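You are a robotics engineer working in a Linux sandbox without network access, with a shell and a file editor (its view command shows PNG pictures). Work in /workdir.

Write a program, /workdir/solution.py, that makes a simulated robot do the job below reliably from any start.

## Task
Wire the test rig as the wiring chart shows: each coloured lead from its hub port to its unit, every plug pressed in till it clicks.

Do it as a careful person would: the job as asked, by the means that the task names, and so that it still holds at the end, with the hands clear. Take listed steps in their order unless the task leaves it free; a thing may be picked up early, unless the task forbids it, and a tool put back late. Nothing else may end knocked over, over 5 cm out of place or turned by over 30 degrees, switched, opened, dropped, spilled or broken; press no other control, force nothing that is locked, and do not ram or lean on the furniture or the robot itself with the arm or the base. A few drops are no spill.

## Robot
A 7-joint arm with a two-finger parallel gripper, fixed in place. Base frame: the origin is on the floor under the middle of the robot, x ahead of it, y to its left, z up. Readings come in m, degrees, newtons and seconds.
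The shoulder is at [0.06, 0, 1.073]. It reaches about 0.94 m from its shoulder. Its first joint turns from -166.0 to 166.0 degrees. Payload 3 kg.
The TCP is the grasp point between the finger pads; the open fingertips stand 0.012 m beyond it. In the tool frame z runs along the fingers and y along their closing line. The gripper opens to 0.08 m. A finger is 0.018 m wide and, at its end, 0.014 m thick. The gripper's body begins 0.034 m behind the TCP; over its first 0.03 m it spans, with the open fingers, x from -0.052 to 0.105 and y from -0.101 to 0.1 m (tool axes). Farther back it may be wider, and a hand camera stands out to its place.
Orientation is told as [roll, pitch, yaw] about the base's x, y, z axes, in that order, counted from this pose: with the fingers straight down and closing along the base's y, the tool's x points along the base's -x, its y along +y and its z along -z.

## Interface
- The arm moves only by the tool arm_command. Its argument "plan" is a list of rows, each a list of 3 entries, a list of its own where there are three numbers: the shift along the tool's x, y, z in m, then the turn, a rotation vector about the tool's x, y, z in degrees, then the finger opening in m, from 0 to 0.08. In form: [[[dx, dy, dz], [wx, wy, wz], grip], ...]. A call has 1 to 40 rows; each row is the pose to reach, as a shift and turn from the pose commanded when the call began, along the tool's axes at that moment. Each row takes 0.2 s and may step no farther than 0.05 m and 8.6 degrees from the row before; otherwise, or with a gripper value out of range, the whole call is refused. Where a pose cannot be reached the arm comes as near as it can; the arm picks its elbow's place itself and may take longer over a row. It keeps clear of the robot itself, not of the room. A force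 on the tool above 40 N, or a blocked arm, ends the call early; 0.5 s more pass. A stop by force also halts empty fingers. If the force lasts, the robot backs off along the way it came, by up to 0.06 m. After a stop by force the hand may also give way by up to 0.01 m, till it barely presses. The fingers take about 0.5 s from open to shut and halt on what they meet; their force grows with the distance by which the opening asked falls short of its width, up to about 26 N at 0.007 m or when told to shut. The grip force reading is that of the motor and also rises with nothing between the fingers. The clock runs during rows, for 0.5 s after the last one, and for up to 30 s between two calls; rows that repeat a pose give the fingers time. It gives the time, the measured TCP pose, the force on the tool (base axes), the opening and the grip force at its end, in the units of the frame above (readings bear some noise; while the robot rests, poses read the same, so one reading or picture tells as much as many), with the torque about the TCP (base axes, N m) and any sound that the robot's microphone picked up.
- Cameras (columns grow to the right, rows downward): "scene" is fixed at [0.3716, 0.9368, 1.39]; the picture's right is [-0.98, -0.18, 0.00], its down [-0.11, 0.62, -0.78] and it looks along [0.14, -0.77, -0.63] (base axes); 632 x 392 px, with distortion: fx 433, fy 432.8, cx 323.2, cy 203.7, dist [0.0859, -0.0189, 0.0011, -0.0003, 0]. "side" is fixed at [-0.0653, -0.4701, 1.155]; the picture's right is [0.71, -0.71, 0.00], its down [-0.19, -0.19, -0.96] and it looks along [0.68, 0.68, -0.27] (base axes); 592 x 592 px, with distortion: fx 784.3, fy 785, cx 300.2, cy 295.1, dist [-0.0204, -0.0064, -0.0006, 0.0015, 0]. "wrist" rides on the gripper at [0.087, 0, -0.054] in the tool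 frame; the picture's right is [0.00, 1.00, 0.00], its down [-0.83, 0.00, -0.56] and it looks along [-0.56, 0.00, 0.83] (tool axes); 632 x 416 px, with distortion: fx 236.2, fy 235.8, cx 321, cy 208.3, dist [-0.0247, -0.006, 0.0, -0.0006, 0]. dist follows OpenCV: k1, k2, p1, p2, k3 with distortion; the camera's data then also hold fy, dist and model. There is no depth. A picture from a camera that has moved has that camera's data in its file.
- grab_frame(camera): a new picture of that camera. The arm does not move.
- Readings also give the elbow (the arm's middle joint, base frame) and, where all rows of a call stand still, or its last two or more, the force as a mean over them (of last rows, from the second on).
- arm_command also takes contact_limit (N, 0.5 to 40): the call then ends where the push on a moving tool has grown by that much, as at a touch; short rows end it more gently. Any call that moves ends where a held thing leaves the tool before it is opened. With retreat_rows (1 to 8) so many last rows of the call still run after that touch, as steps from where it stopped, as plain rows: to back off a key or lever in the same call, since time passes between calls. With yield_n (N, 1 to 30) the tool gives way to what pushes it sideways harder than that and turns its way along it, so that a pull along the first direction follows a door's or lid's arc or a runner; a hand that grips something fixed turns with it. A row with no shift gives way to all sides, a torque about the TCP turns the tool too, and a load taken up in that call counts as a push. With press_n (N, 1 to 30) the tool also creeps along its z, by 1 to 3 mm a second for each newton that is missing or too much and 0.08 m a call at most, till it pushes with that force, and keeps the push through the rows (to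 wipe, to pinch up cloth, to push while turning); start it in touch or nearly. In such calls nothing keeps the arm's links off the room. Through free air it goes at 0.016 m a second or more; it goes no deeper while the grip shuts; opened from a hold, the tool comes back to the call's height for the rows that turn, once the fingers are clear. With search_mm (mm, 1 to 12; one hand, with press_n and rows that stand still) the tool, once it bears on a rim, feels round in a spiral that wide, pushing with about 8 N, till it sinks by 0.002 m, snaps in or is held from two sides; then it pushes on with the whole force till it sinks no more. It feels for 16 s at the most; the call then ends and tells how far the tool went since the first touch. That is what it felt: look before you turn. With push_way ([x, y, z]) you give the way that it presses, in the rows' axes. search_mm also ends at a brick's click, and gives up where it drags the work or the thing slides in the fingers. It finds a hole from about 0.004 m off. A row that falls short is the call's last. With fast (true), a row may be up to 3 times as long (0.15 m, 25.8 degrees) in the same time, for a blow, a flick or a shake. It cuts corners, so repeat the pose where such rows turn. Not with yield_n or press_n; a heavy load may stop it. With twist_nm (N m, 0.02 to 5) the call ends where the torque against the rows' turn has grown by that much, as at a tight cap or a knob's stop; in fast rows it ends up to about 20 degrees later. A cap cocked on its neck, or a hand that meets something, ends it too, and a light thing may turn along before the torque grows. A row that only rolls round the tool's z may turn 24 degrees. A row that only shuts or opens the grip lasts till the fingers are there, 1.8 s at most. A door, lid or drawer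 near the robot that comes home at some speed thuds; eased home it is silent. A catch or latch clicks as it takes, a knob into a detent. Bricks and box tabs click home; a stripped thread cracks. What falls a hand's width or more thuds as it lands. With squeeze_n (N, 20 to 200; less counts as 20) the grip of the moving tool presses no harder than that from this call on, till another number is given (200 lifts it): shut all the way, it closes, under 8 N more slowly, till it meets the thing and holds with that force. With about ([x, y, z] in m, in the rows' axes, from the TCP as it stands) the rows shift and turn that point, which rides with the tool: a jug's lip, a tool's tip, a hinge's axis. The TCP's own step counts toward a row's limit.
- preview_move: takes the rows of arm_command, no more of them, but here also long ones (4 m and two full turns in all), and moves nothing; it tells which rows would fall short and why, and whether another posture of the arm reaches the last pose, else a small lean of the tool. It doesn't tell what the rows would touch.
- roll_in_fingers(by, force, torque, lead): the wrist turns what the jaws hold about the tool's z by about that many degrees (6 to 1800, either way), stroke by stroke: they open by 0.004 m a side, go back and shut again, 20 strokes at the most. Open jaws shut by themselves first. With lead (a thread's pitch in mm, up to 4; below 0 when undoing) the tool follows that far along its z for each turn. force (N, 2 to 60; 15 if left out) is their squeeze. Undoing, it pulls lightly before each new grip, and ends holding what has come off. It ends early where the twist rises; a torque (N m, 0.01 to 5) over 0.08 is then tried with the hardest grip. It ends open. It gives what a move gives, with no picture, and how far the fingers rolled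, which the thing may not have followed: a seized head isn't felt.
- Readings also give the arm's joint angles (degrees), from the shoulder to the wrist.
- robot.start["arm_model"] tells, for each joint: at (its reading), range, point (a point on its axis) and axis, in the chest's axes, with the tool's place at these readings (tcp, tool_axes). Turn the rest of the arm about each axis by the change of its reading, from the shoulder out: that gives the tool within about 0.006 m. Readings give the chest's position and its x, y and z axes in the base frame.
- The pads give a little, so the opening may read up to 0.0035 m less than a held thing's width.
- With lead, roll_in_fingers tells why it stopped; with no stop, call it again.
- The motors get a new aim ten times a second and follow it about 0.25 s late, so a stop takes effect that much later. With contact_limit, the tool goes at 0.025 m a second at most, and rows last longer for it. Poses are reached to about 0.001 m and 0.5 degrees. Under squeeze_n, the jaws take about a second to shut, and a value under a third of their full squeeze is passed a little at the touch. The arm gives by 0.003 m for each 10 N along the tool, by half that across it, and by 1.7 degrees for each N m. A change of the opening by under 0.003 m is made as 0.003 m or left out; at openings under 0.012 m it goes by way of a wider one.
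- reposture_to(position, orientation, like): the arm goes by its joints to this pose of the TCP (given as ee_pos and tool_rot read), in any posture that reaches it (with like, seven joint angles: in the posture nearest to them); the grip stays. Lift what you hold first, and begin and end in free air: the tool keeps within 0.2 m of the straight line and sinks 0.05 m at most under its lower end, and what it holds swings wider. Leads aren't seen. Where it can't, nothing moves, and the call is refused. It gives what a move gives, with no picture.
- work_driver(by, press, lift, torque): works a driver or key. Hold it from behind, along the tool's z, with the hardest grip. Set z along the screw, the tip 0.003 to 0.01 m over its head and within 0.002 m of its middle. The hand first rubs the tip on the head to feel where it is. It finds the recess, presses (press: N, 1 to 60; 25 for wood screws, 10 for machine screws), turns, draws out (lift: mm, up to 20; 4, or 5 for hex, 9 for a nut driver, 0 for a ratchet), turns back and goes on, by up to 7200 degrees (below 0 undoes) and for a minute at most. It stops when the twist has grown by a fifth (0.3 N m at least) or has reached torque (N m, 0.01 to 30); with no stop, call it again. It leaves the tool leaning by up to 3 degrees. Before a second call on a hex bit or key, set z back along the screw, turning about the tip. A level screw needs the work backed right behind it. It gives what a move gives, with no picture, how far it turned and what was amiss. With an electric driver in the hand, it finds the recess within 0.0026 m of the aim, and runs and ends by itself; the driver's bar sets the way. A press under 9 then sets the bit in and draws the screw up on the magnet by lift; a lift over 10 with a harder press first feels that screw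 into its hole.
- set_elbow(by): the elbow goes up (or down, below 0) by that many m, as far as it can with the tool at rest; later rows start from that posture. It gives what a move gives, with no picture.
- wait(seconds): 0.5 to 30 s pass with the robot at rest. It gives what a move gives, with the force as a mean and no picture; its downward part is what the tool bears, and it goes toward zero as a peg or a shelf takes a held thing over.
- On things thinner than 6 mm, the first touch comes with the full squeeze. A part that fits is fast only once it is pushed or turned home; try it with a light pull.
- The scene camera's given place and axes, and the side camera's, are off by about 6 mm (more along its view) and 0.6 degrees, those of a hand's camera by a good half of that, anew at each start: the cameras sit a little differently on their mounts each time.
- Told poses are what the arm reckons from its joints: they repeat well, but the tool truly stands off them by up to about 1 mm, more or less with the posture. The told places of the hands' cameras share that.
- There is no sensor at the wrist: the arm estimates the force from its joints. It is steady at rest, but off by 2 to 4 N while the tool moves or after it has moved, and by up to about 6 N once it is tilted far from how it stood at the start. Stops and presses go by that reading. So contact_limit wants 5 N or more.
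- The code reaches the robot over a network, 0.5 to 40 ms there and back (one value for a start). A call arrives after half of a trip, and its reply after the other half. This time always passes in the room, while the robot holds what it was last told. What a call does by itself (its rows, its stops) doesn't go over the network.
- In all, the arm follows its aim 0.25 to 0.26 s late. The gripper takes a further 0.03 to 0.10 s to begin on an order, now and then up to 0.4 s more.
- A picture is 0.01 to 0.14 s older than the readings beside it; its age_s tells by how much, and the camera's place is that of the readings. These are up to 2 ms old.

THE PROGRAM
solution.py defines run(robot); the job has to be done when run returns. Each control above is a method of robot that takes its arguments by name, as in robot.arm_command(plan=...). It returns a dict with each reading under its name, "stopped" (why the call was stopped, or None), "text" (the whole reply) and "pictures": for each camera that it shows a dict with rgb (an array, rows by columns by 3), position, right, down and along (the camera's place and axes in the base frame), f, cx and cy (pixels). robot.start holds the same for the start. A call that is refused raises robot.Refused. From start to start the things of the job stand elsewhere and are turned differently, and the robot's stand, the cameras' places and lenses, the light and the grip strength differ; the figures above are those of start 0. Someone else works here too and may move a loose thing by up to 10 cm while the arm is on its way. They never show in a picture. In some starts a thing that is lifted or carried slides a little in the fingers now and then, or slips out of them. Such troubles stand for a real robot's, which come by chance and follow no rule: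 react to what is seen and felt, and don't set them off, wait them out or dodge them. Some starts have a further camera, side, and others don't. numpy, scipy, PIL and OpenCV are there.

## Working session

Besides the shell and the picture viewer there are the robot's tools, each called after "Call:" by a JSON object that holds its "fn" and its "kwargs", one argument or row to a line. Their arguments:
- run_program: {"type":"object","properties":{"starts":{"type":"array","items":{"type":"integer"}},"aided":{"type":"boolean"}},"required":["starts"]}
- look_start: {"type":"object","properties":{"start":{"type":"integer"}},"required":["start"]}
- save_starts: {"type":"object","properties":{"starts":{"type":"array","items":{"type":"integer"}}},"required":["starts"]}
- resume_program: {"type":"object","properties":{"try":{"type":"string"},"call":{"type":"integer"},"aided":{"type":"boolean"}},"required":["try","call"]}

Start 0 reads:
time_s: 0.0
ee_pos: [0.4305, -0.201, 1.0312]
tool_rot: [0.0, 0.0, 0.0]
contact_force: [0.0, 0.0, 0.0]
wrist_torque: [0.0, 0.0, 0.0]
gripper_width: 0.08
grasp_force: 0.1
joint angles: [4.2, -22.3, -31.7, 144.9, -14.0, 55.2, -17.4]
elbow: [0.0079, -0.047, 1.3919]
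chest position: [-0.0001, -0.0001, 1.0729]
chest axes: [[1.0, 0.0, 0.0], [0.0, 1.0, 0.0], [0.0, 0.0, 1.0]]
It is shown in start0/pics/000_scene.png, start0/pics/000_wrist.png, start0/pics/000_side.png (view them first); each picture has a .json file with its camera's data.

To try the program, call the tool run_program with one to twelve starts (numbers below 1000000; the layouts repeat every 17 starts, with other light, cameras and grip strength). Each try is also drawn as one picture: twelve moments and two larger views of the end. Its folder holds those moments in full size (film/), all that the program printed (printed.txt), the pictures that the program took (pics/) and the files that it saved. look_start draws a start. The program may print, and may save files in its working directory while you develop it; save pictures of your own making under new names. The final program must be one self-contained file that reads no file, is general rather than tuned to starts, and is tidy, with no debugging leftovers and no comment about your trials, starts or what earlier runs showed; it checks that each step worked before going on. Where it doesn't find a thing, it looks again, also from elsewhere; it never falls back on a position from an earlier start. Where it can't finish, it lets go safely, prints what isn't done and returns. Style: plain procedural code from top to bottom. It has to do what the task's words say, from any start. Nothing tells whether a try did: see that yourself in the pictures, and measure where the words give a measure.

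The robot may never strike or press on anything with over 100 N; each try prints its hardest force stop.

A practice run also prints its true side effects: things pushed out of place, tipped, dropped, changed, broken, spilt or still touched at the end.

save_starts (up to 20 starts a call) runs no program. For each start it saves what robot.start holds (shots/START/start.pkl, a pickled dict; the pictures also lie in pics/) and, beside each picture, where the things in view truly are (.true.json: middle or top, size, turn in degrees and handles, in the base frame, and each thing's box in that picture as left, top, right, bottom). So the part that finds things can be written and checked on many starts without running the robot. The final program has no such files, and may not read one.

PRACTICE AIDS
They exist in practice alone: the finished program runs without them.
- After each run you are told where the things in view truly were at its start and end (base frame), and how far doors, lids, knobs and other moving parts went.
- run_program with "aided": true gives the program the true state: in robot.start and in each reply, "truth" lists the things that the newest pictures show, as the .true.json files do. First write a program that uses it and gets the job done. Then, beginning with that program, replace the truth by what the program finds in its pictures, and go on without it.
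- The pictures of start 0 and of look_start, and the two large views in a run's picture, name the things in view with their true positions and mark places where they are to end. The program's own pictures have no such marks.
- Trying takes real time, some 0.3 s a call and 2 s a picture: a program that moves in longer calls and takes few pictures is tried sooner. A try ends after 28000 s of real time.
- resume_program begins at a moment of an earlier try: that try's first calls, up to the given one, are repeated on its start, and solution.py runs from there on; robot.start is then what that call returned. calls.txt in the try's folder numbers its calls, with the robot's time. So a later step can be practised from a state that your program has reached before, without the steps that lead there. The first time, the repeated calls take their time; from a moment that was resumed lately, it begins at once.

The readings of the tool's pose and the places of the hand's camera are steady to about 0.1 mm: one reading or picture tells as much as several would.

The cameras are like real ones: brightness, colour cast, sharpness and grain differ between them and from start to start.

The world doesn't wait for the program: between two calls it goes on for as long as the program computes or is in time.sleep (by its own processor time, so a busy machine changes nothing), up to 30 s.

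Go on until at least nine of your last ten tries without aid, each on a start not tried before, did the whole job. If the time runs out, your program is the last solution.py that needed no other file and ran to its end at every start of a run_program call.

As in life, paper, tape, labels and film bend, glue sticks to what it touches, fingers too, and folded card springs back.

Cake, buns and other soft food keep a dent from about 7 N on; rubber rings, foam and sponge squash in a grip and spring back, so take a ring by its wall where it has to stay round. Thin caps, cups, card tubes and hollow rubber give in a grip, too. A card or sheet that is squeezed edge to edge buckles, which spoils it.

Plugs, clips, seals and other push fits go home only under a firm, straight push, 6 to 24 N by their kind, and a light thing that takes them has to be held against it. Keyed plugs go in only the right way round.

```bash
cd /workdir; ls -laR . | head -50; cat start0/pics/*.json; nproc; free -g; python3 -c "import cv2, scipy, numpy; print(cv2.__version__, scipy.__version__, numpy.__version__)"; pip list 2>/dev/null
```

```text
.:
total 16
drwxr-xr-x  4 agent agent 4096 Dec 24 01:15 .
drwxr-xr-x 22 root  root  4096 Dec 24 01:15 ..
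drwxr-xr-x  2 agent agent 4096 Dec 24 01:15 pics
drwxr-xr-x  3 agent agent 4096 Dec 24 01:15 start0

./pics:
total 8
drwxr-xr-x 2 agent agent 4096 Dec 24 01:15 .
drwxr-xr-x 4 agent agent 4096 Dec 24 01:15 ..

./start0:
total 12
drwxr-xr-x 3 agent agent 4096 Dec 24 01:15 .
drwxr-xr-x 4 agent agent 4096 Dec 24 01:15 ..
drwxr-xr-x 2 agent agent 4096 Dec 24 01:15 pics

./start0/pics:
total 1164
drwxr-xr-x 2 agent agent   4096 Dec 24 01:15 .
drwxr-xr-x 3 agent agent   4096 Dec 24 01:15 ..
-rw-r--r-- 1 agent agent    276 Jan  1  1970 000_scene.json
-rw-r--r-- 1 agent agent 367217 Jan  1  1970 000_scene.png
-rw-r--r-- 1 agent agent    279 Jan  1  1970 000_side.json
-rw-r--r-- 1 agent agent 471895 Jan  1  1970 000_side.png
-rw-r--r-- 1 agent agent    272 Jan  1  1970 000_wrist.json
-rw-r--r-- 1 agent agent 325074 Jan  1  1970 000_wrist.png
{"position": [0.3716, 0.9368, 1.39], "right": [-0.9845, -0.1756, 0.0], "down": [-0.1099, 0.6164, -0.7798], "along": [0.1369, -0.7676, -0.6261], "f": 433.0, "cx": 323.2, "cy": 203.7, "fy": 432.8, "dist": [0.0859, -0.0189, 0.0011, -0.0003, 0], "model": "radial", "age_s": 0.018}{"position": [-0.0653, -0.4701, 1.155], "right": [0.7087, -0.7055, 0.0], "down": [-0.1888, -0.1897, -0.9635], "along": [0.6798, 0.6828, -0.2676], "f": 784.3, "cx": 300.2, "cy": 295.1, "fy": 785.0, "dist": [-0.0204, -0.0064, -0.0006, 0.0015, 0], "model": "radial", "age_s": 0.049}{"position": [0.344, -0.2006, 1.0845], "right": [0.0008, 1.0, -0.0007], "down": [0.8267, -0.0003, 0.5627], "along": [0.5627, -0.001, -0.8267], "f": 236.2, "cx": 321.0, "cy": 208.3, "fy": 235.8, "dist": [-0.0247, -0.006, 0.0, -0.0006, 0], "model": "radial", "age_s": 0.021}2
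               total        used        free      shared  buff/cache   available
Mem:               3           0           3           0           0           3
Swap:              0           0           0
4.12.0 1.16.1 2.3.5
```

View /workdir/start0/pics/000_scene.png

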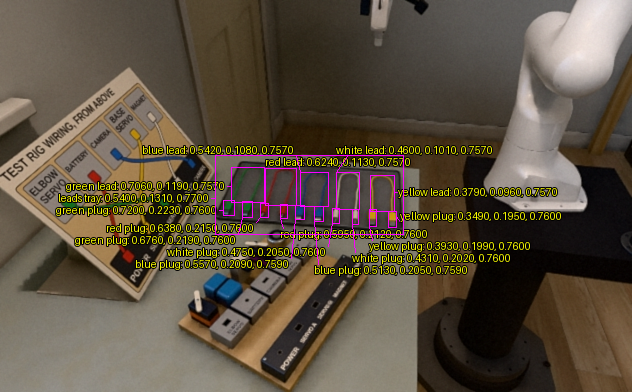

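View /workdir/start0/pics/000_wrist.png

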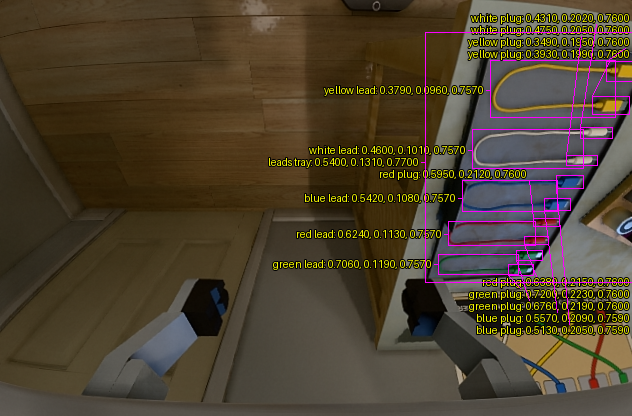

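View /workdir/start0/pics/000_side.png

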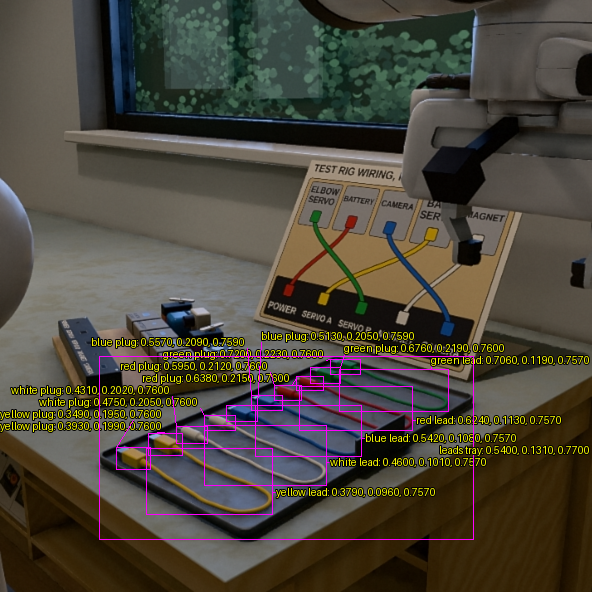

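Call:
{"fn": "save_starts", "kwargs": {
  "starts": [0,1,2,3,4,5,6,7,8,9,10,11,12,13,14,15,16]
}}

```text
shots/0: start.pkl, pics/000_scene.true.json, pics/000_wrist.true.json, pics/000_side.true.json
shots/1: start.pkl, pics/000_scene.true.json, pics/000_wrist.true.json, pics/000_side.true.json
shots/2: start.pkl, pics/000_scene.true.json, pics/000_wrist.true.json, pics/000_side.true.json
shots/3: start.pkl, pics/000_scene.true.json, pics/000_wrist.true.json, pics/000_side.true.json
shots/4: start.pkl, pics/000_scene.true.json, pics/000_wrist.true.json, pics/000_side.true.json
shots/5: start.pkl, pics/000_scene.true.json, pics/000_wrist.true.json, pics/000_side.true.json
shots/6: start.pkl, pics/000_scene.true.json, pics/000_wrist.true.json, pics/000_side.true.json
shots/7: start.pkl, pics/000_scene.true.json, pics/000_wrist.true.json, pics/000_side.true.json
shots/8: start.pkl, pics/000_scene.true.json, pics/000_wrist.true.json, pics/000_side.true.json
shots/9: start.pkl, pics/000_scene.true.json, pics/000_wrist.true.json, pics/000_side.true.json
shots/10: start.pkl, pics/000_scene.true.json, pics/000_wrist.true.json, pics/000_side.true.json
shots/11: start.pkl, pics/000_scene.true.json, pics/000_wrist.true.json, pics/000_side.true.json
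shots/12: start.pkl, pics/000_scene.true.json, pics/000_wrist.true.json, pics/000_side.true.json
shots/13: start.pkl, pics/000_scene.true.json, pics/000_wrist.true.json, pics/000_side.true.json
shots/14: start.pkl, pics/000_scene.true.json, pics/000_wrist.true.json, pics/000_side.true.json
shots/15: start.pkl, pics/000_scene.true.json, pics/000_wrist.true.json, pics/000_side.true.json
shots/16: start.pkl, pics/000_scene.true.json, pics/000_wrist.true.json, pics/000_side.true.json
```

```bash
cd /workdir; ls -R shots/0; cat shots/0/pics/000_scene.true.json; python3 -c "
import pickle
s=pickle.load(open('shots/0/start.pkl','rb'))
for k,v in s.items():
    if k!='pictures': print(k,v)
for k,v in s['pictures'].items():
    print(k,{a:b for a,b in v.items() if a!='rgb'})
"
```

```text
shots/0:
pics
start.pkl

shots/0/pics:
000_scene.json
000_scene.png
000_scene.true.json
000_side.json
000_side.png
000_side.true.json
000_wrist.json
000_wrist.png
000_wrist.true.json
{"time_s": 0.0, "things": [{"name": "red lead", "centre": [0.624, 0.113, 0.757], "corners": [[0.596, 0.191, 0.76], [0.61, 0.048, 0.756], [0.647, 0.051, 0.756], [0.64, 0.194, 0.76]], "top_z": 0.76, "box": [265, 168, 296, 205]}, {"name": "red plug", "centre": [0.638, 0.215, 0.76], "size": [0.012, 0.012, 0.046], "yaw": -176.0, "tilt": 90, "foot_top_z": [0.754, 0.766], "box": [260, 203, 268, 217]}, {"name": "red plug", "centre": [0.595, 0.212, 0.76], "size": [0.012, 0.012, 0.046], "yaw": -176.0, "tilt": 90, "foot_top_z": [0.754, 0.766], "box": [280, 204, 287, 218]}, {"name": "yellow lead", "centre": [0.379, 0.096, 0.757], "corners": [[0.351, 0.173, 0.76], [0.368, 0.034, 0.756], [0.404, 0.038, 0.756], [0.395, 0.176, 0.76]], "top_z": 0.761, "box": [370, 175, 394, 211]}, {"name": "yellow plug", "centre": [0.393, 0.199, 0.76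], "size": [0.015, 0.013, 0.049], "yaw": -176.0, "tilt": 90, "foot_top_z": [0.754, 0.767], "box": [369, 209, 376, 226]}, {"name": "yellow plug", "centre": [0.349, 0.195, 0.76], "size": [0.015, 0.013, 0.049], "yaw": -176.0, "tilt": 90, "foot_top_z": [0.754, 0.767], "box": [388, 211, 396, 227]}, {"name": "green lead", "centre": [0.706, 0.119, 0.757], "corners": [[0.678, 0.197, 0.76], [0.695, 0.05, 0.756], [0.728, 0.058, 0.756], [0.722, 0.2, 0.76]], "top_z": 0.761, "box": [231, 167, 264, 202]}, {"name": "green plug", "centre": [0.72, 0.223, 0.76], "size": [0.015, 0.013, 0.049], "yaw": -176.0, "tilt": 90, "foot_top_z": [0.754, 0.767], "box": [223, 200, 234, 215]}, {"name": "green plug", "centre": [0.676, 0.219, 0.76], "size": [0.015, 0.013, 0.049], "yaw": -176.0, "tilt": 90, "foot_top_z": [0.754, 0.767], "box": [242, 201, 252, 217]}, {"name": "white lead", "centre": [0.46, 0.101, 0.757], "corners": [[0.433, 0.179, 0.76], [0.45, 0.032, 0.756], [0.483, 0.04, 0.756], [0.476, 0.182, 0.76]], "top_z": 0.76, "box": [336, 172, 359, 209]}, {"name": "white plug", "centre": [0.475, 0.205, 0.76], "size": [0.011, 0.011, 0.05], "yaw": -176.0, "tilt": 90, "foot_top_z": [0.754, 0.765], "box": [332, 208, 339, 223]}, {"name": "white plug", "centre": [0.431, 0.202, 0.76], "size": [0.011, 0.011, 0.05], "yaw": -176.0, "tilt": 90, "foot_top_z": [0.754, 0.765], "box": [352, 209, 358, 224]}, {"name": "blue lead", "centre": [0.542, 0.108, 0.757], "corners": [[0.514, 0.185, 0.759], [0.524, 0.046, 0.756], [0.559, 0.045, 0.756], [0.558, 0.188, 0.759]], "top_z": 0.759, "box": [300, 172, 328, 206]}, {"name": "blue plug", "centre": [0.557, 0.209, 0.759], "size": [0.017, 0.01, 0.045], "yaw": -176.0, "tilt": 90, "foot_top_z": [0.754, 0.764], "box": [295, 205, 304, 219]}, {"name": "blue plug", "centre": [0.513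, 0.205, 0.759], "size": [0.017, 0.01, 0.045], "yaw": -176.0, "tilt": 90, "foot_top_z": [0.754, 0.764], "box": [314, 206, 323, 221]}, {"name": "leads tray", "centre": [0.54, 0.131, 0.77], "size": [0.42, 0.23, 0.041], "yaw": -176.0, "tilt": 0, "foot_top_z": [0.75, 0.791], "box": [215, 155, 403, 234]}]}stopped None
text time_s: 0.0
ee_pos: [0.4305, -0.201, 1.0312]
tool_rot: [0.0, 0.0, 0.0]
contact_force: [0.0, 0.0, 0.0]
wrist_torque: [0.0, 0.0, 0.0]
gripper_width: 0.08
grasp_force: 0.1
joint angles: [4.2, -22.3, -31.7, 144.9, -14.0, 55.2, -17.4]
elbow: [0.0079, -0.047, 1.3919]
chest position: [-0.0001, -0.0001, 1.0729]
chest axes: [[1.0, 0.0, 0.0], [0.0, 1.0, 0.0], [0.0, 0.0, 1.0]]
time_s 0.0
ee_pos [0.4305, -0.201, 1.0312]
tool_rot [0.0, 0.0, 0.0]
contact_force [0.0, 0.0, 0.0]
wrist_torque [0.0, 0.0, 0.0]
gripper_width 0.08
grasp_force 0.1
joint angles [4.2, -22.3, -31.7, 144.9, -14.0, 55.2, -17.4]
elbow [0.0079, -0.047, 1.3919]
chest position [-0.0001, -0.0001, 1.0729]
chest axes [[1.0, 0.0, 0.0], [0.0, 1.0, 0.0], [0.0, 0.0, 1.0]]
arm_model {'at': [4.21, -22.28, -31.75, 144.89, -14.05, 55.17, -17.44], 'range': [[-164.0, 164.0], [-99.0, 99.0], [-164.0, 164.0], [6.0, 174.0], [-164.0, 164.0], [-33.0, 179.0], [-209.0, 119.0]], 'point': [[0.06, 0.0, 0.0], [0.06, 0.0, 0.0], [-0.0595, -0.0088, 0.2924], [0.0084, -0.0473, 0.319], [0.3467, -0.1746, 0.1652], [0.3467, -0.1746, 0.1652], [0.4306, -0.2009, 0.0582]], 'axis': [[0.0, 0.0, 1.0], [-0.0734, 0.9973, 0.0], [-0.3781, -0.0278, 0.9253], [0.4232, 0.8838, 0.1995], [0.7829, -0.2459, -0.5715], [0.2998, 0.954, 0.0003], [-0.0003, 0.0004, -1.0]], 'slides': [False, False, False, False, False, False, False], 'tcp': [0.4306, -0.2009, -0.0418], 'tool_axes': [[-1.0, 0.0001, 0.0003], [0.0001, 1.0, 0.0004], [-0.0003, 0.0004, -1.0]]}
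scene {'position': array([0.3716, 0.9368, 1.39  ]), 'right': array([-0.9845, -0.1756,  0.    ]), 'down': array([-0.1099,  0.6164, -0.7798]), 'along': array([ 0.1369, -0.7676, -0.6261]), 'f': 433.0, 'cx': 323.2, 'cy': 203.7, 'fy': 432.8, 'dist': array([ 0.0859, -0.0189,  0.0011, -0.0003,  0.    ]), 'model': 'radial', 'age_s': 0.018}
wrist {'position': array([ 0.344 , -0.2006,  1.0845]), 'right': array([ 8.e-04,  1.e+00, -7.e-04]), 'down': array([ 8.267e-01, -3.000e-04,  5.627e-01]), 'along': array([ 0.5627, -0.001 , -0.8267]), 'f': 236.2, 'cx': 321.0, 'cy': 208.3, 'fy': 235.8, 'dist': array([-0.0247, -0.006 ,  0.    , -0.0006,  0.    ]), 'model': 'radial', 'age_s': 0.021}
side {'position': array([-0.0653, -0.4701,  1.155 ]), 'right': array([ 0.7087, -0.7055,  0.    ]), 'down': array([-0.1888, -0.1897, -0.9635]), 'along': array([ 0.6798,  0.6828, -0.2676]), 'f': 784.3, 'cx': 300.2, 'cy': 295.1, 'fy': 785.0, 'dist': array([-0.0204, -0.0064, -0.0006,  0.0015,  0.    ]), 'model': 'radial', 'age_s': 0.049}
```

```bash
cd /workdir; mkdir -p v; python3 -c "
import pickle,cv2,numpy as np
ims=[]
for i in range(17):
    s=pickle.load(open(f'shots/{i}/start.pkl','rb'))
    print(i,s['ee_pos'],s['tool_rot'],s.get('chest position'),[(k,v['rgb'].shape,v['position'],v['f']) for k,v in s['pictures'].items()])
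    im=s['pictures']['scene']['rgb'][:,:,::-1].copy()
    im=cv2.resize(im,(632,392))
    cv2.putText(im,str(i),(10,30),0,1,(0,255,255),2)
    ims.append(im)
ims.append(ims[0]*0)
for j in range(2):
    cv2.imwrite(f'v/sc{j}.png',np.vstack([np.hstack(ims[j*9+r*3:j*9+r*3+3]) for r in range(3)]))
"
```

```text
0 [0.4305, -0.201, 1.0312] [0.0, 0.0, 0.0] [-0.0001, -0.0001, 1.0729] [('scene', (392, 632, 3), array([0.3716, 0.9368, 1.39  ]), 433.0), ('wrist', (416, 632, 3), array([ 0.344 , -0.2006,  1.0845]), 236.2), ('side', (592, 592, 3), array([-0.0653, -0.4701,  1.155 ]), 784.3)]
1 [0.5551, 0.0597, 1.0599] [0.0, 0.0, 0.1] [-0.0001, -0.0001, 1.073] [('scene', (392, 632, 3), array([0.1684, 0.6885, 1.5189]), 508.6), ('wrist', (416, 632, 3), array([0.4703, 0.0595, 1.1112]), 236.2), ('side', (592, 592, 3), array([-0.2028,  1.106 ,  2.0193]), 784.3)]
2 [0.4047, 0.1102, 1.0244] [0.0, 0.0, 0.0] [-0.0, 0.0, 1.0732] [('scene', (392, 632, 3), array([0.3712, 0.798 , 1.5458]), 503.5), ('wrist', (416, 632, 3), array([0.3178, 0.1101, 1.0778]), 236.2), ('side', (592, 592, 3), array([ 0.6639, -0.4626,  1.5458]), 458.2)]
3 [0.4628, 0.1974, 1.095] [0.0, 0.0, 0.1] [-0.0001, 0.0001, 1.073] [('scene', (392, 632, 3), array([0.2681, 0.9463, 1.4413]), 518.1), ('wrist', (416, 632, 3), array([0.3762, 0.1972, 1.1486]), 236.2), ('side', (592, 592, 3), array([ 0.5135, -0.449 ,  1.4412]), 454.5)]
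4 [0.4194, -0.0295, 1.0771] [-0.2, 0.3, 0.1] [-0.0001, 0.0, 1.0731] [('scene', (392, 632, 3), array([0.0046, 0.7343, 1.5619]), 517.8), ('wrist', (416, 632, 3), array([ 0.3333, -0.029 ,  1.1308]), 236.2), ('side', (592, 592, 3), array([-0.0857,  1.5324,  1.8671]), 784.3)]
5 [0.4907, 0.0276, 1.0193] [0.0, 0.0, 0.1] [0.0001, -0.0001, 1.073] [('scene', (392, 632, 3), array([0.1426, 0.6671, 1.5753]), 483.8), ('wrist', (416, 632, 3), array([0.4042, 0.0273, 1.0728]), 236.2), ('side', (592, 592, 3), array([-0.1117,  0.9764,  2.2178]), 784.3)]
6 [0.5041, -0.1625, 1.0648] [0.1, 0.0, 0.0] [-0.0, 0.0001, 1.0731] [('scene', (392, 632, 3), array([-0.1222,  0.683 ,  1.4033]), 536.1), ('wrist', (416, 632, 3), array([ 0.4175, -0.1627,  1.1181]), 236.2), ('side', (592, 592, 3), array([-0.2018,  1.4077,  1.8617]), 784.3)]
7 [0.3399, -0.4166, 1.0454] [0.0, 0.1, 0.0] [0.0001, -0.0001, 1.0732] [('scene', (392, 632, 3), array([0.8489, 0.5241, 1.3577]), 516.0), ('wrist', (416, 632, 3), array([ 0.2534, -0.4169,  1.0987]), 236.2), ('side', (592, 592, 3), array([-0.2354, -0.3098,  1.1527]), 705.8)]
8 [0.3845, 0.3053, 1.0995] [0.0, -0.1, 0.1] [-0.0, -0.0001, 1.0729] [('scene', (392, 632, 3), array([0.6213, 1.2309, 1.1084]), 536.1), ('wrist', (416, 632, 3), array([0.2978, 0.3051, 1.1528]), 236.2), ('side', (592, 592, 3), array([ 0.1361, -0.2266,  1.3567]), 598.0)]
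9 [0.3844, 0.3324, 1.0647] [0.1, 0.0, 0.0] [0.0, 0.0001, 1.0729] [('scene', (392, 632, 3), array([0.3456, 0.8859, 1.4676]), 512.2), ('wrist', (416, 632, 3), array([0.298 , 0.3324, 1.1181]), 236.2), ('side', (592, 592, 3), array([ 0.3435, -0.3444,  1.4675]), 537.2)]
10 [0.4716, 0.1139, 1.0212] [0.0, 0.0, 0.0] [-0.0, 0.0, 1.0728] [('scene', (392, 632, 3), array([0.5734, 0.9305, 1.6121]), 511.3), ('wrist', (416, 632, 3), array([0.3849, 0.1139, 1.0745]), 236.2), ('side', (592, 592, 3), array([0.4833, 1.6588, 1.9134]), 784.3)]
11 [0.3323, 0.3823, 1.0036] [0.1, -0.1, 0.1] [0.0, -0.0001, 1.0729] [('scene', (392, 632, 3), array([0.1927, 0.9246, 1.377 ]), 536.1), ('wrist', (416, 632, 3), array([0.2459, 0.382 , 1.0566]), 236.2), ('side', (592, 592, 3), array([ 0.4881, -0.4111,  1.3768]), 490.1)]
12 [0.422, 0.2926, 1.0623] [0.0, 0.0, 0.0] [-0.0001, -0.0, 1.073] [('scene', (392, 632, 3), array([0.5382, 0.8437, 1.5331]), 492.4), ('wrist', (416, 632, 3), array([0.3355, 0.2928, 1.1156]), 236.2), ('side', (592, 592, 3), array([ 0.1592, -0.1693,  1.533 ]), 623.1)]
13 [0.4641, -0.0457, 1.01] [0.0, 0.0, 0.0] [0.0001, -0.0002, 1.073] [('scene', (392, 632, 3), array([-0.0095,  1.0154,  1.1934]), 526.8), ('wrist', (416, 632, 3), array([ 0.3774, -0.0458,  1.0636]), 236.2), ('side', (592, 592, 3), array([0.2847, 0.3954, 1.8343]), 631.3)]
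14 [0.295, 0.3708, 1.0125] [0.0, 0.0, 0.1] [0.0, 0.0001, 1.0729] [('scene', (392, 632, 3), array([0.3362, 1.0187, 1.4003]), 536.1), ('wrist', (416, 632, 3), array([0.2083, 0.3706, 1.066 ]), 236.2), ('side', (592, 592, 3), array([ 0.0283, -0.3247,  1.0913]), 784.3)]
15 [0.3772, -0.0863, 1.0709] [0.0, 0.1, 0.0] [-0.0001, 0.0001, 1.0729] [('scene', (392, 632, 3), array([0.2612, 0.9197, 1.407 ]), 512.4), ('wrist', (416, 632, 3), array([ 0.2909, -0.0866,  1.1241]), 236.2), ('side', (592, 592, 3), array([-0.762 ,  1.4642,  2.0631]), 784.3)]
16 [0.3901, 0.1907, 1.0912] [0.0, 0.0, 0.1] [-0.0, 0.0, 1.0729] [('scene', (392, 632, 3), array([0.3001, 0.7911, 1.5253]), 508.5), ('wrist', (416, 632, 3), array([0.3032, 0.1908, 1.1446]), 236.2), ('side', (592, 592, 3), array([ 0.4485, -0.4919,  1.4595]), 499.2)]
```

View /workdir/v/sc0.png

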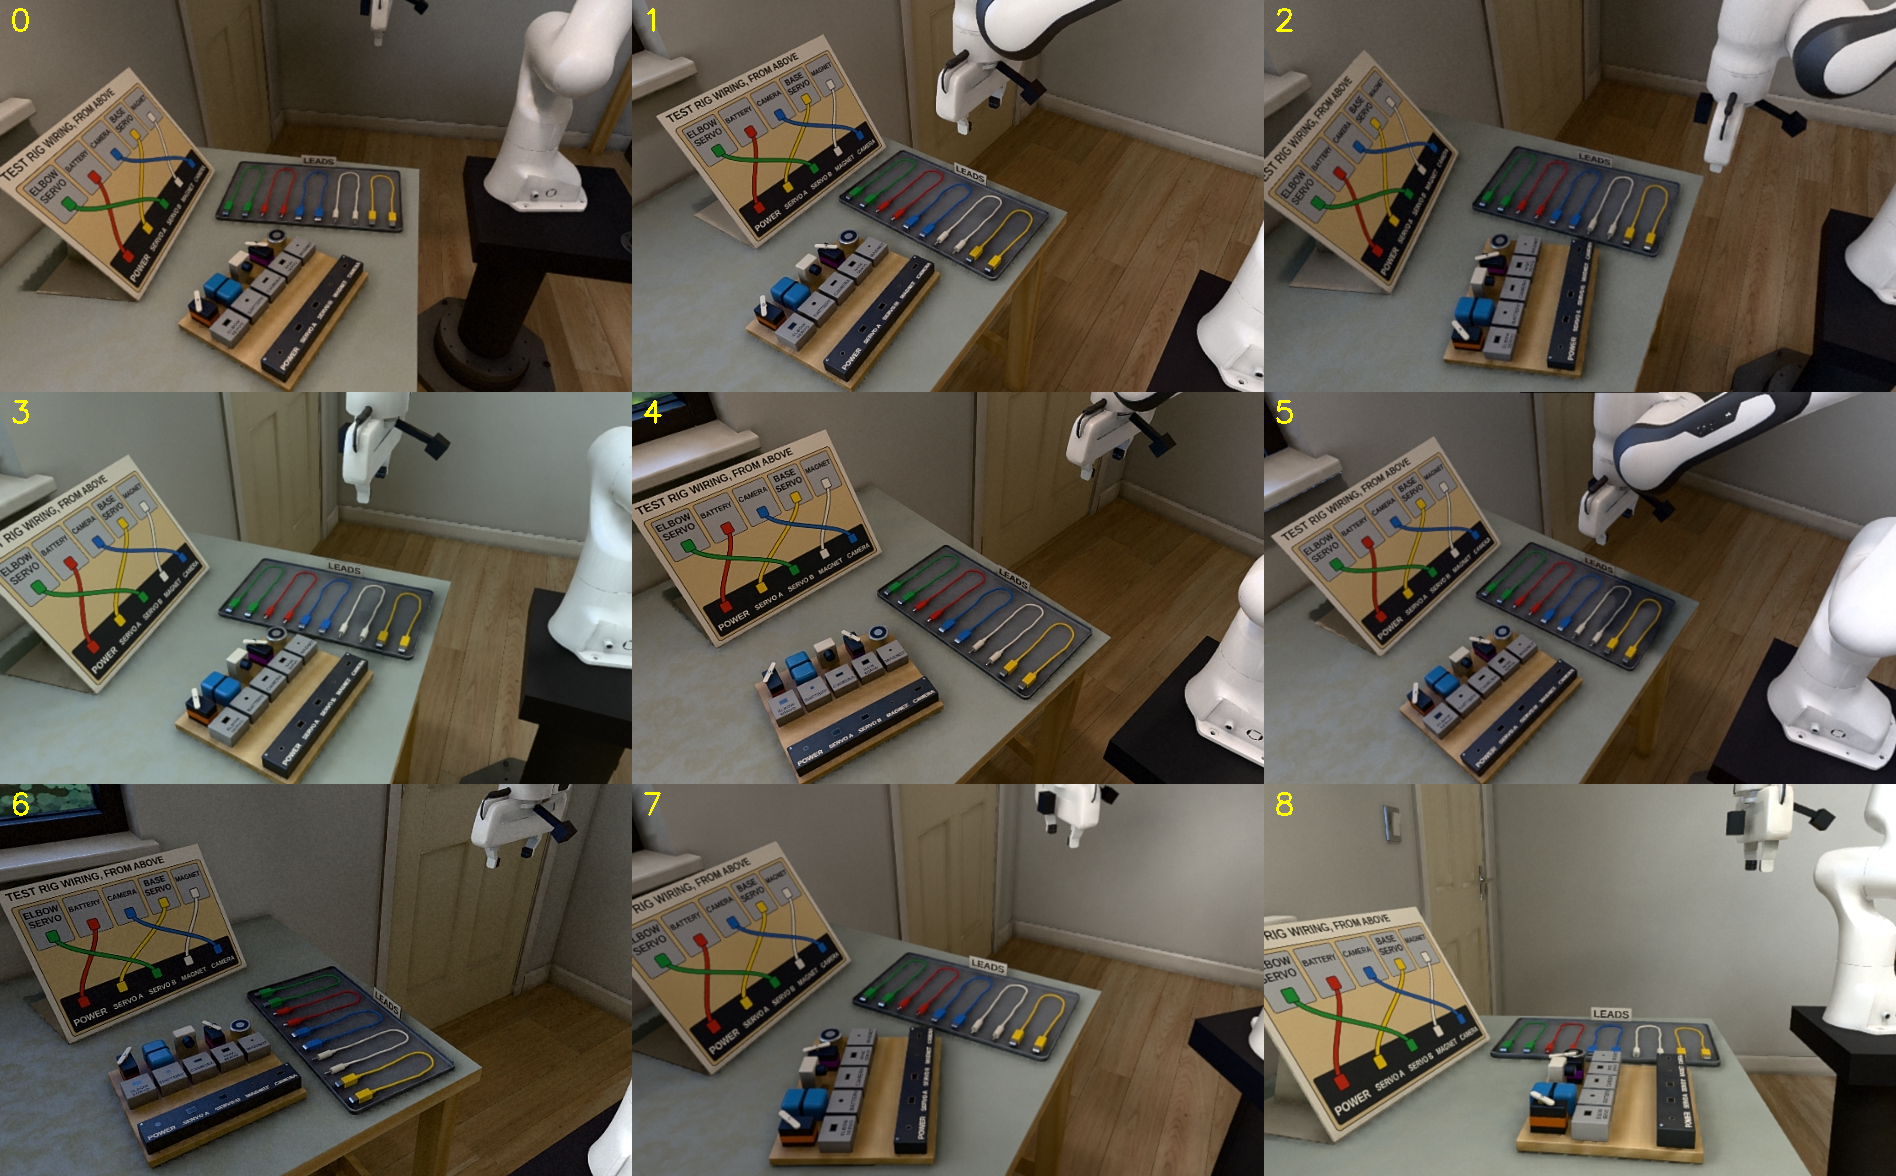

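View /workdir/v/sc1.png

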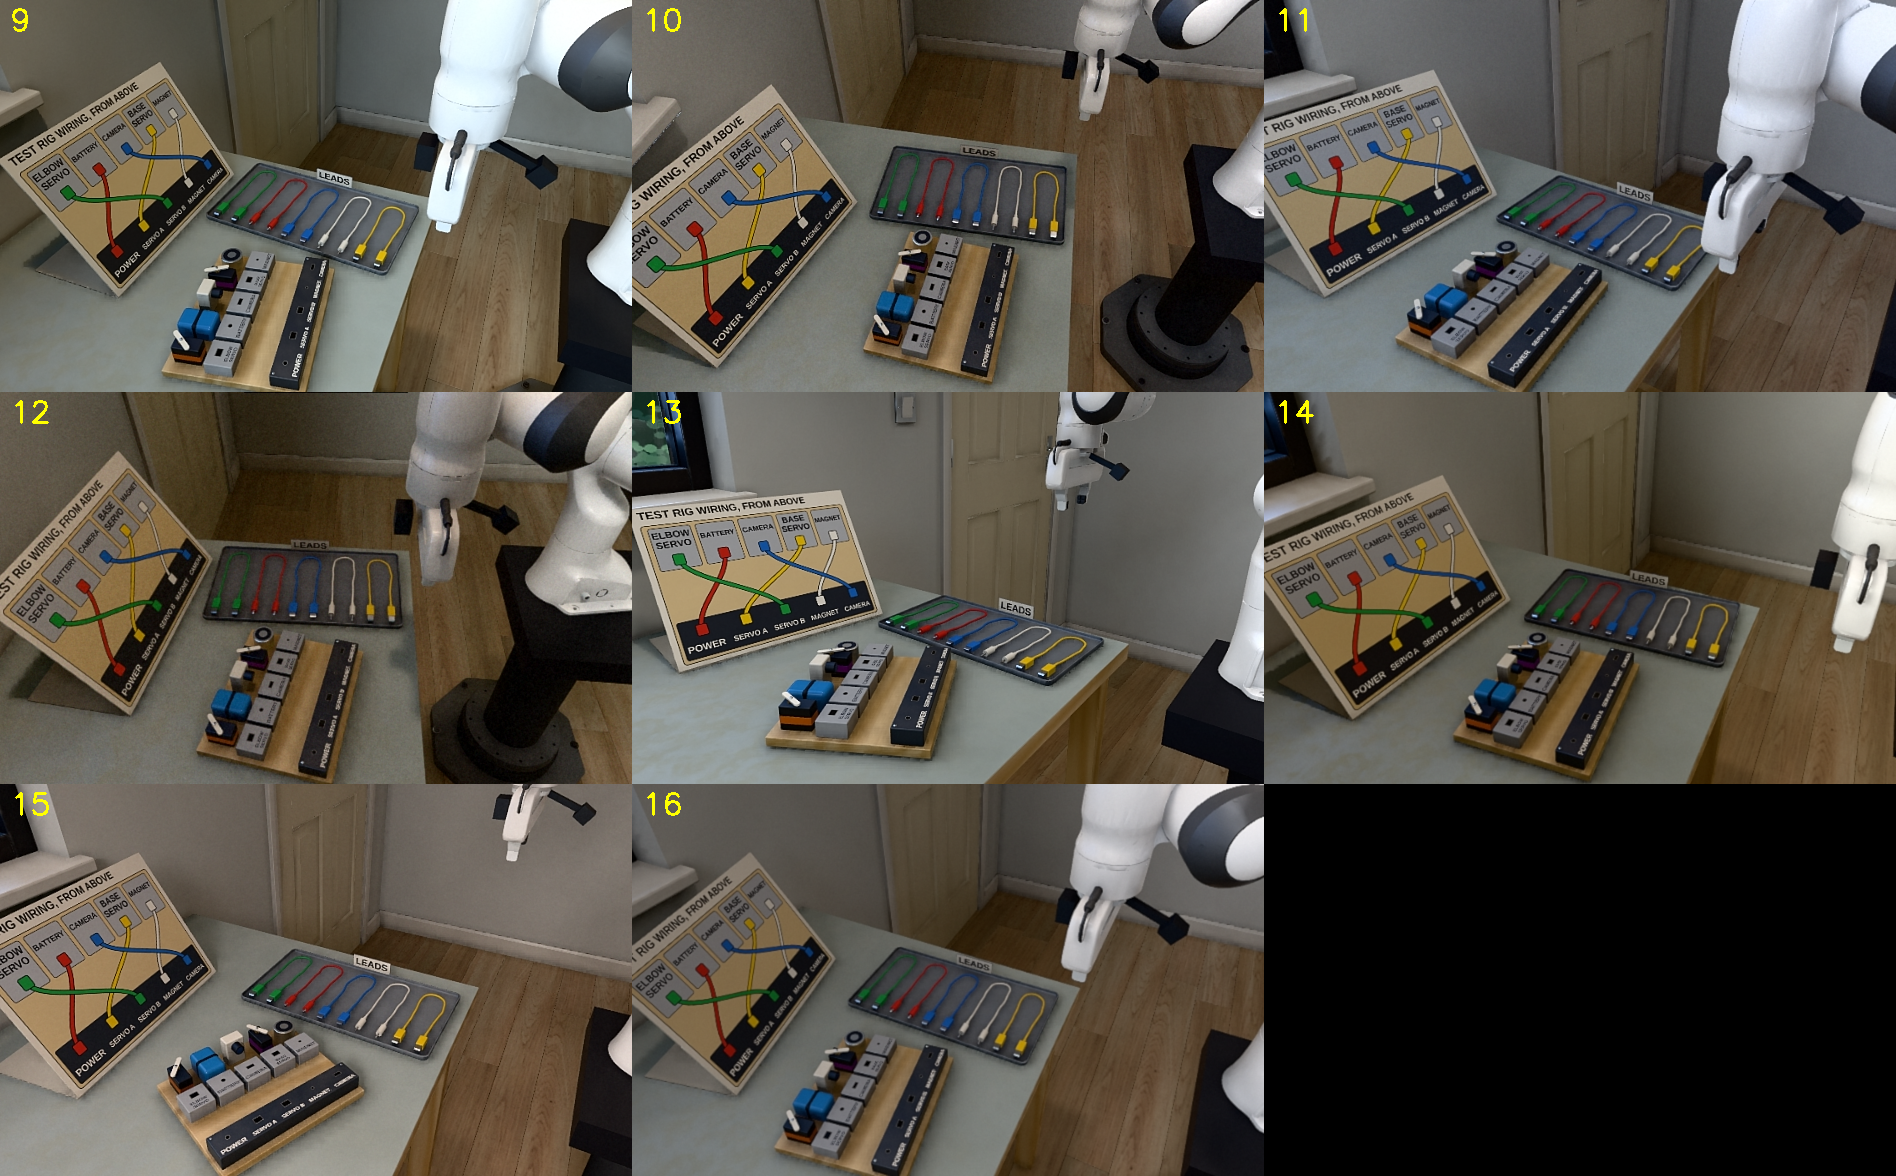

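```bash
cd /workdir; python3 -c "
import pickle,cv2,numpy as np,json
for cam,sz in (('wrist',(632,416)),('side',(592,592))):
  ims=[]
  for i in range(17):
    s=pickle.load(open(f'shots/{i}/start.pkl','rb'))
    im=s['pictures'][cam]['rgb'][:,:,::-1].copy()
    cv2.putText(im,str(i),(10,30),0,1,(0,255,255),2)
    ims.append(im)
  ims.append(ims[0]*0)
  for j in range(2):
    cv2.imwrite(f'v/{cam}{j}.png',np.vstack([np.hstack(ims[j*9+r*3:j*9+r*3+3]) for r in range(3)]))
for i in range(17):
    t=json.load(open(f'shots/{i}/pics/000_scene.true.json'))['things']
    print(i,set(x['name'] for x in t if 'plug' not in x['name'] and ' lead' not in x['name']),[ (x['centre'],x['yaw']) for x in t if x['name'] in('leads tray','green plug','yellow plug')])
"
```

```text
0 {'leads tray'} [([0.393, 0.199, 0.76], -176.0), ([0.349, 0.195, 0.76], -176.0), ([0.72, 0.223, 0.76], -176.0), ([0.676, 0.219, 0.76], -176.0), ([0.54, 0.131, 0.77], -176.0)]
1 {'leads tray'} [([0.535, 0.097, 0.76], 179.0), ([0.491, 0.098, 0.76], 179.0), ([0.863, 0.093, 0.76], 179.0), ([0.819, 0.094, 0.76], 179.0), ([0.677, 0.017, 0.77], 179.0)]
2 {'leads tray'} [([0.546, 0.12, 0.76], -179.0), ([0.502, 0.119, 0.76], -179.0), ([0.873, 0.128, 0.76], -179.0), ([0.829, 0.127, 0.76], -179.0), ([0.689, 0.045, 0.77], -179.0)]
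3 {'leads tray'} [([0.433, 0.178, 0.76], -180.0), ([0.389, 0.178, 0.76], -180.0), ([0.761, 0.18, 0.76], -180.0), ([0.717, 0.18, 0.76], -180.0), ([0.576, 0.101, 0.77], -180.0)]
4 {'leads tray'} [([0.378, 0.235, 0.76], -177.0), ([0.334, 0.232, 0.76], -177.0), ([0.705, 0.254, 0.76], -177.0), ([0.661, 0.251, 0.76], -177.0), ([0.524, 0.165, 0.77], -177.0)]
5 {'leads tray'} [([0.443, 0.1, 0.76], -178.0), ([0.399, 0.098, 0.76], -178.0), ([0.771, 0.113, 0.76], -178.0), ([0.727, 0.111, 0.76], -178.0), ([0.588, 0.027, 0.77], -178.0)]
6 set() [([0.437, 0.254, 0.76], 178.0), ([0.393, 0.256, 0.76], 178.0), ([0.765, 0.24, 0.76], 178.0), ([0.721, 0.242, 0.76], 178.0)]
7 {'leads tray'} [([0.528, -0.158, 0.76], 136.0), ([0.496, -0.127, 0.76], 136.0), ([0.766, -0.384, 0.76], 136.0), ([0.734, -0.353, 0.76], 136.0), ([0.577, -0.313, 0.77], 136.0)]
8 {'leads tray'} [([0.493, 0.288, 0.76], 176.0), ([0.449, 0.291, 0.76], 176.0), ([0.82, 0.265, 0.76], 176.0), ([0.776, 0.268, 0.76], 176.0), ([0.629, 0.2, 0.77], 176.0)]
9 {'test rig'} [([0.552, 0.163, 0.76], 177.0), ([0.508, 0.165, 0.76], 176.0), ([0.879, 0.143, 0.76], 177.0), ([0.835, 0.145, 0.76], 176.0)]
10 {'leads tray'} [([0.528, 0.225, 0.76], -179.0), ([0.484, 0.224, 0.76], -179.0), ([0.855, 0.231, 0.76], -179.0), ([0.811, 0.23, 0.76], -179.0), ([0.671, 0.149, 0.77], -179.0)]
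11 {'test rig'} [([0.536, 0.196, 0.76], 180.0), ([0.492, 0.197, 0.76], 180.0), ([0.864, 0.195, 0.76], 180.0), ([0.82, 0.195, 0.76], 180.0)]
12 {'test rig'} [([0.483, 0.139, 0.76], -179.0), ([0.439, 0.138, 0.76], -179.0), ([0.811, 0.145, 0.76], -179.0), ([0.767, 0.144, 0.76], -179.0)]
13 {'leads tray'} [([0.401, 0.243, 0.76], 178.0), ([0.357, 0.244, 0.76], 178.0), ([0.728, 0.232, 0.76], 178.0), ([0.684, 0.234, 0.76], 178.0), ([0.54, 0.16, 0.77], 178.0)]
14 set() [([0.529, 0.185, 0.76], -175.0), ([0.485, 0.181, 0.76], -175.0), ([0.856, 0.214, 0.76], -175.0), ([0.812, 0.21, 0.76], -175.0)]
15 {'leads tray'} [([0.486, 0.172, 0.76], 179.0), ([0.442, 0.173, 0.76], 179.0), ([0.814, 0.167, 0.76], 179.0), ([0.77, 0.168, 0.76], 179.0), ([0.626, 0.092, 0.77], 179.0)]
16 set() [([0.539, 0.114, 0.76], -179.0), ([0.495, 0.114, 0.76], -179.0), ([0.867, 0.119, 0.76], -179.0), ([0.823, 0.118, 0.76], -179.0)]
```

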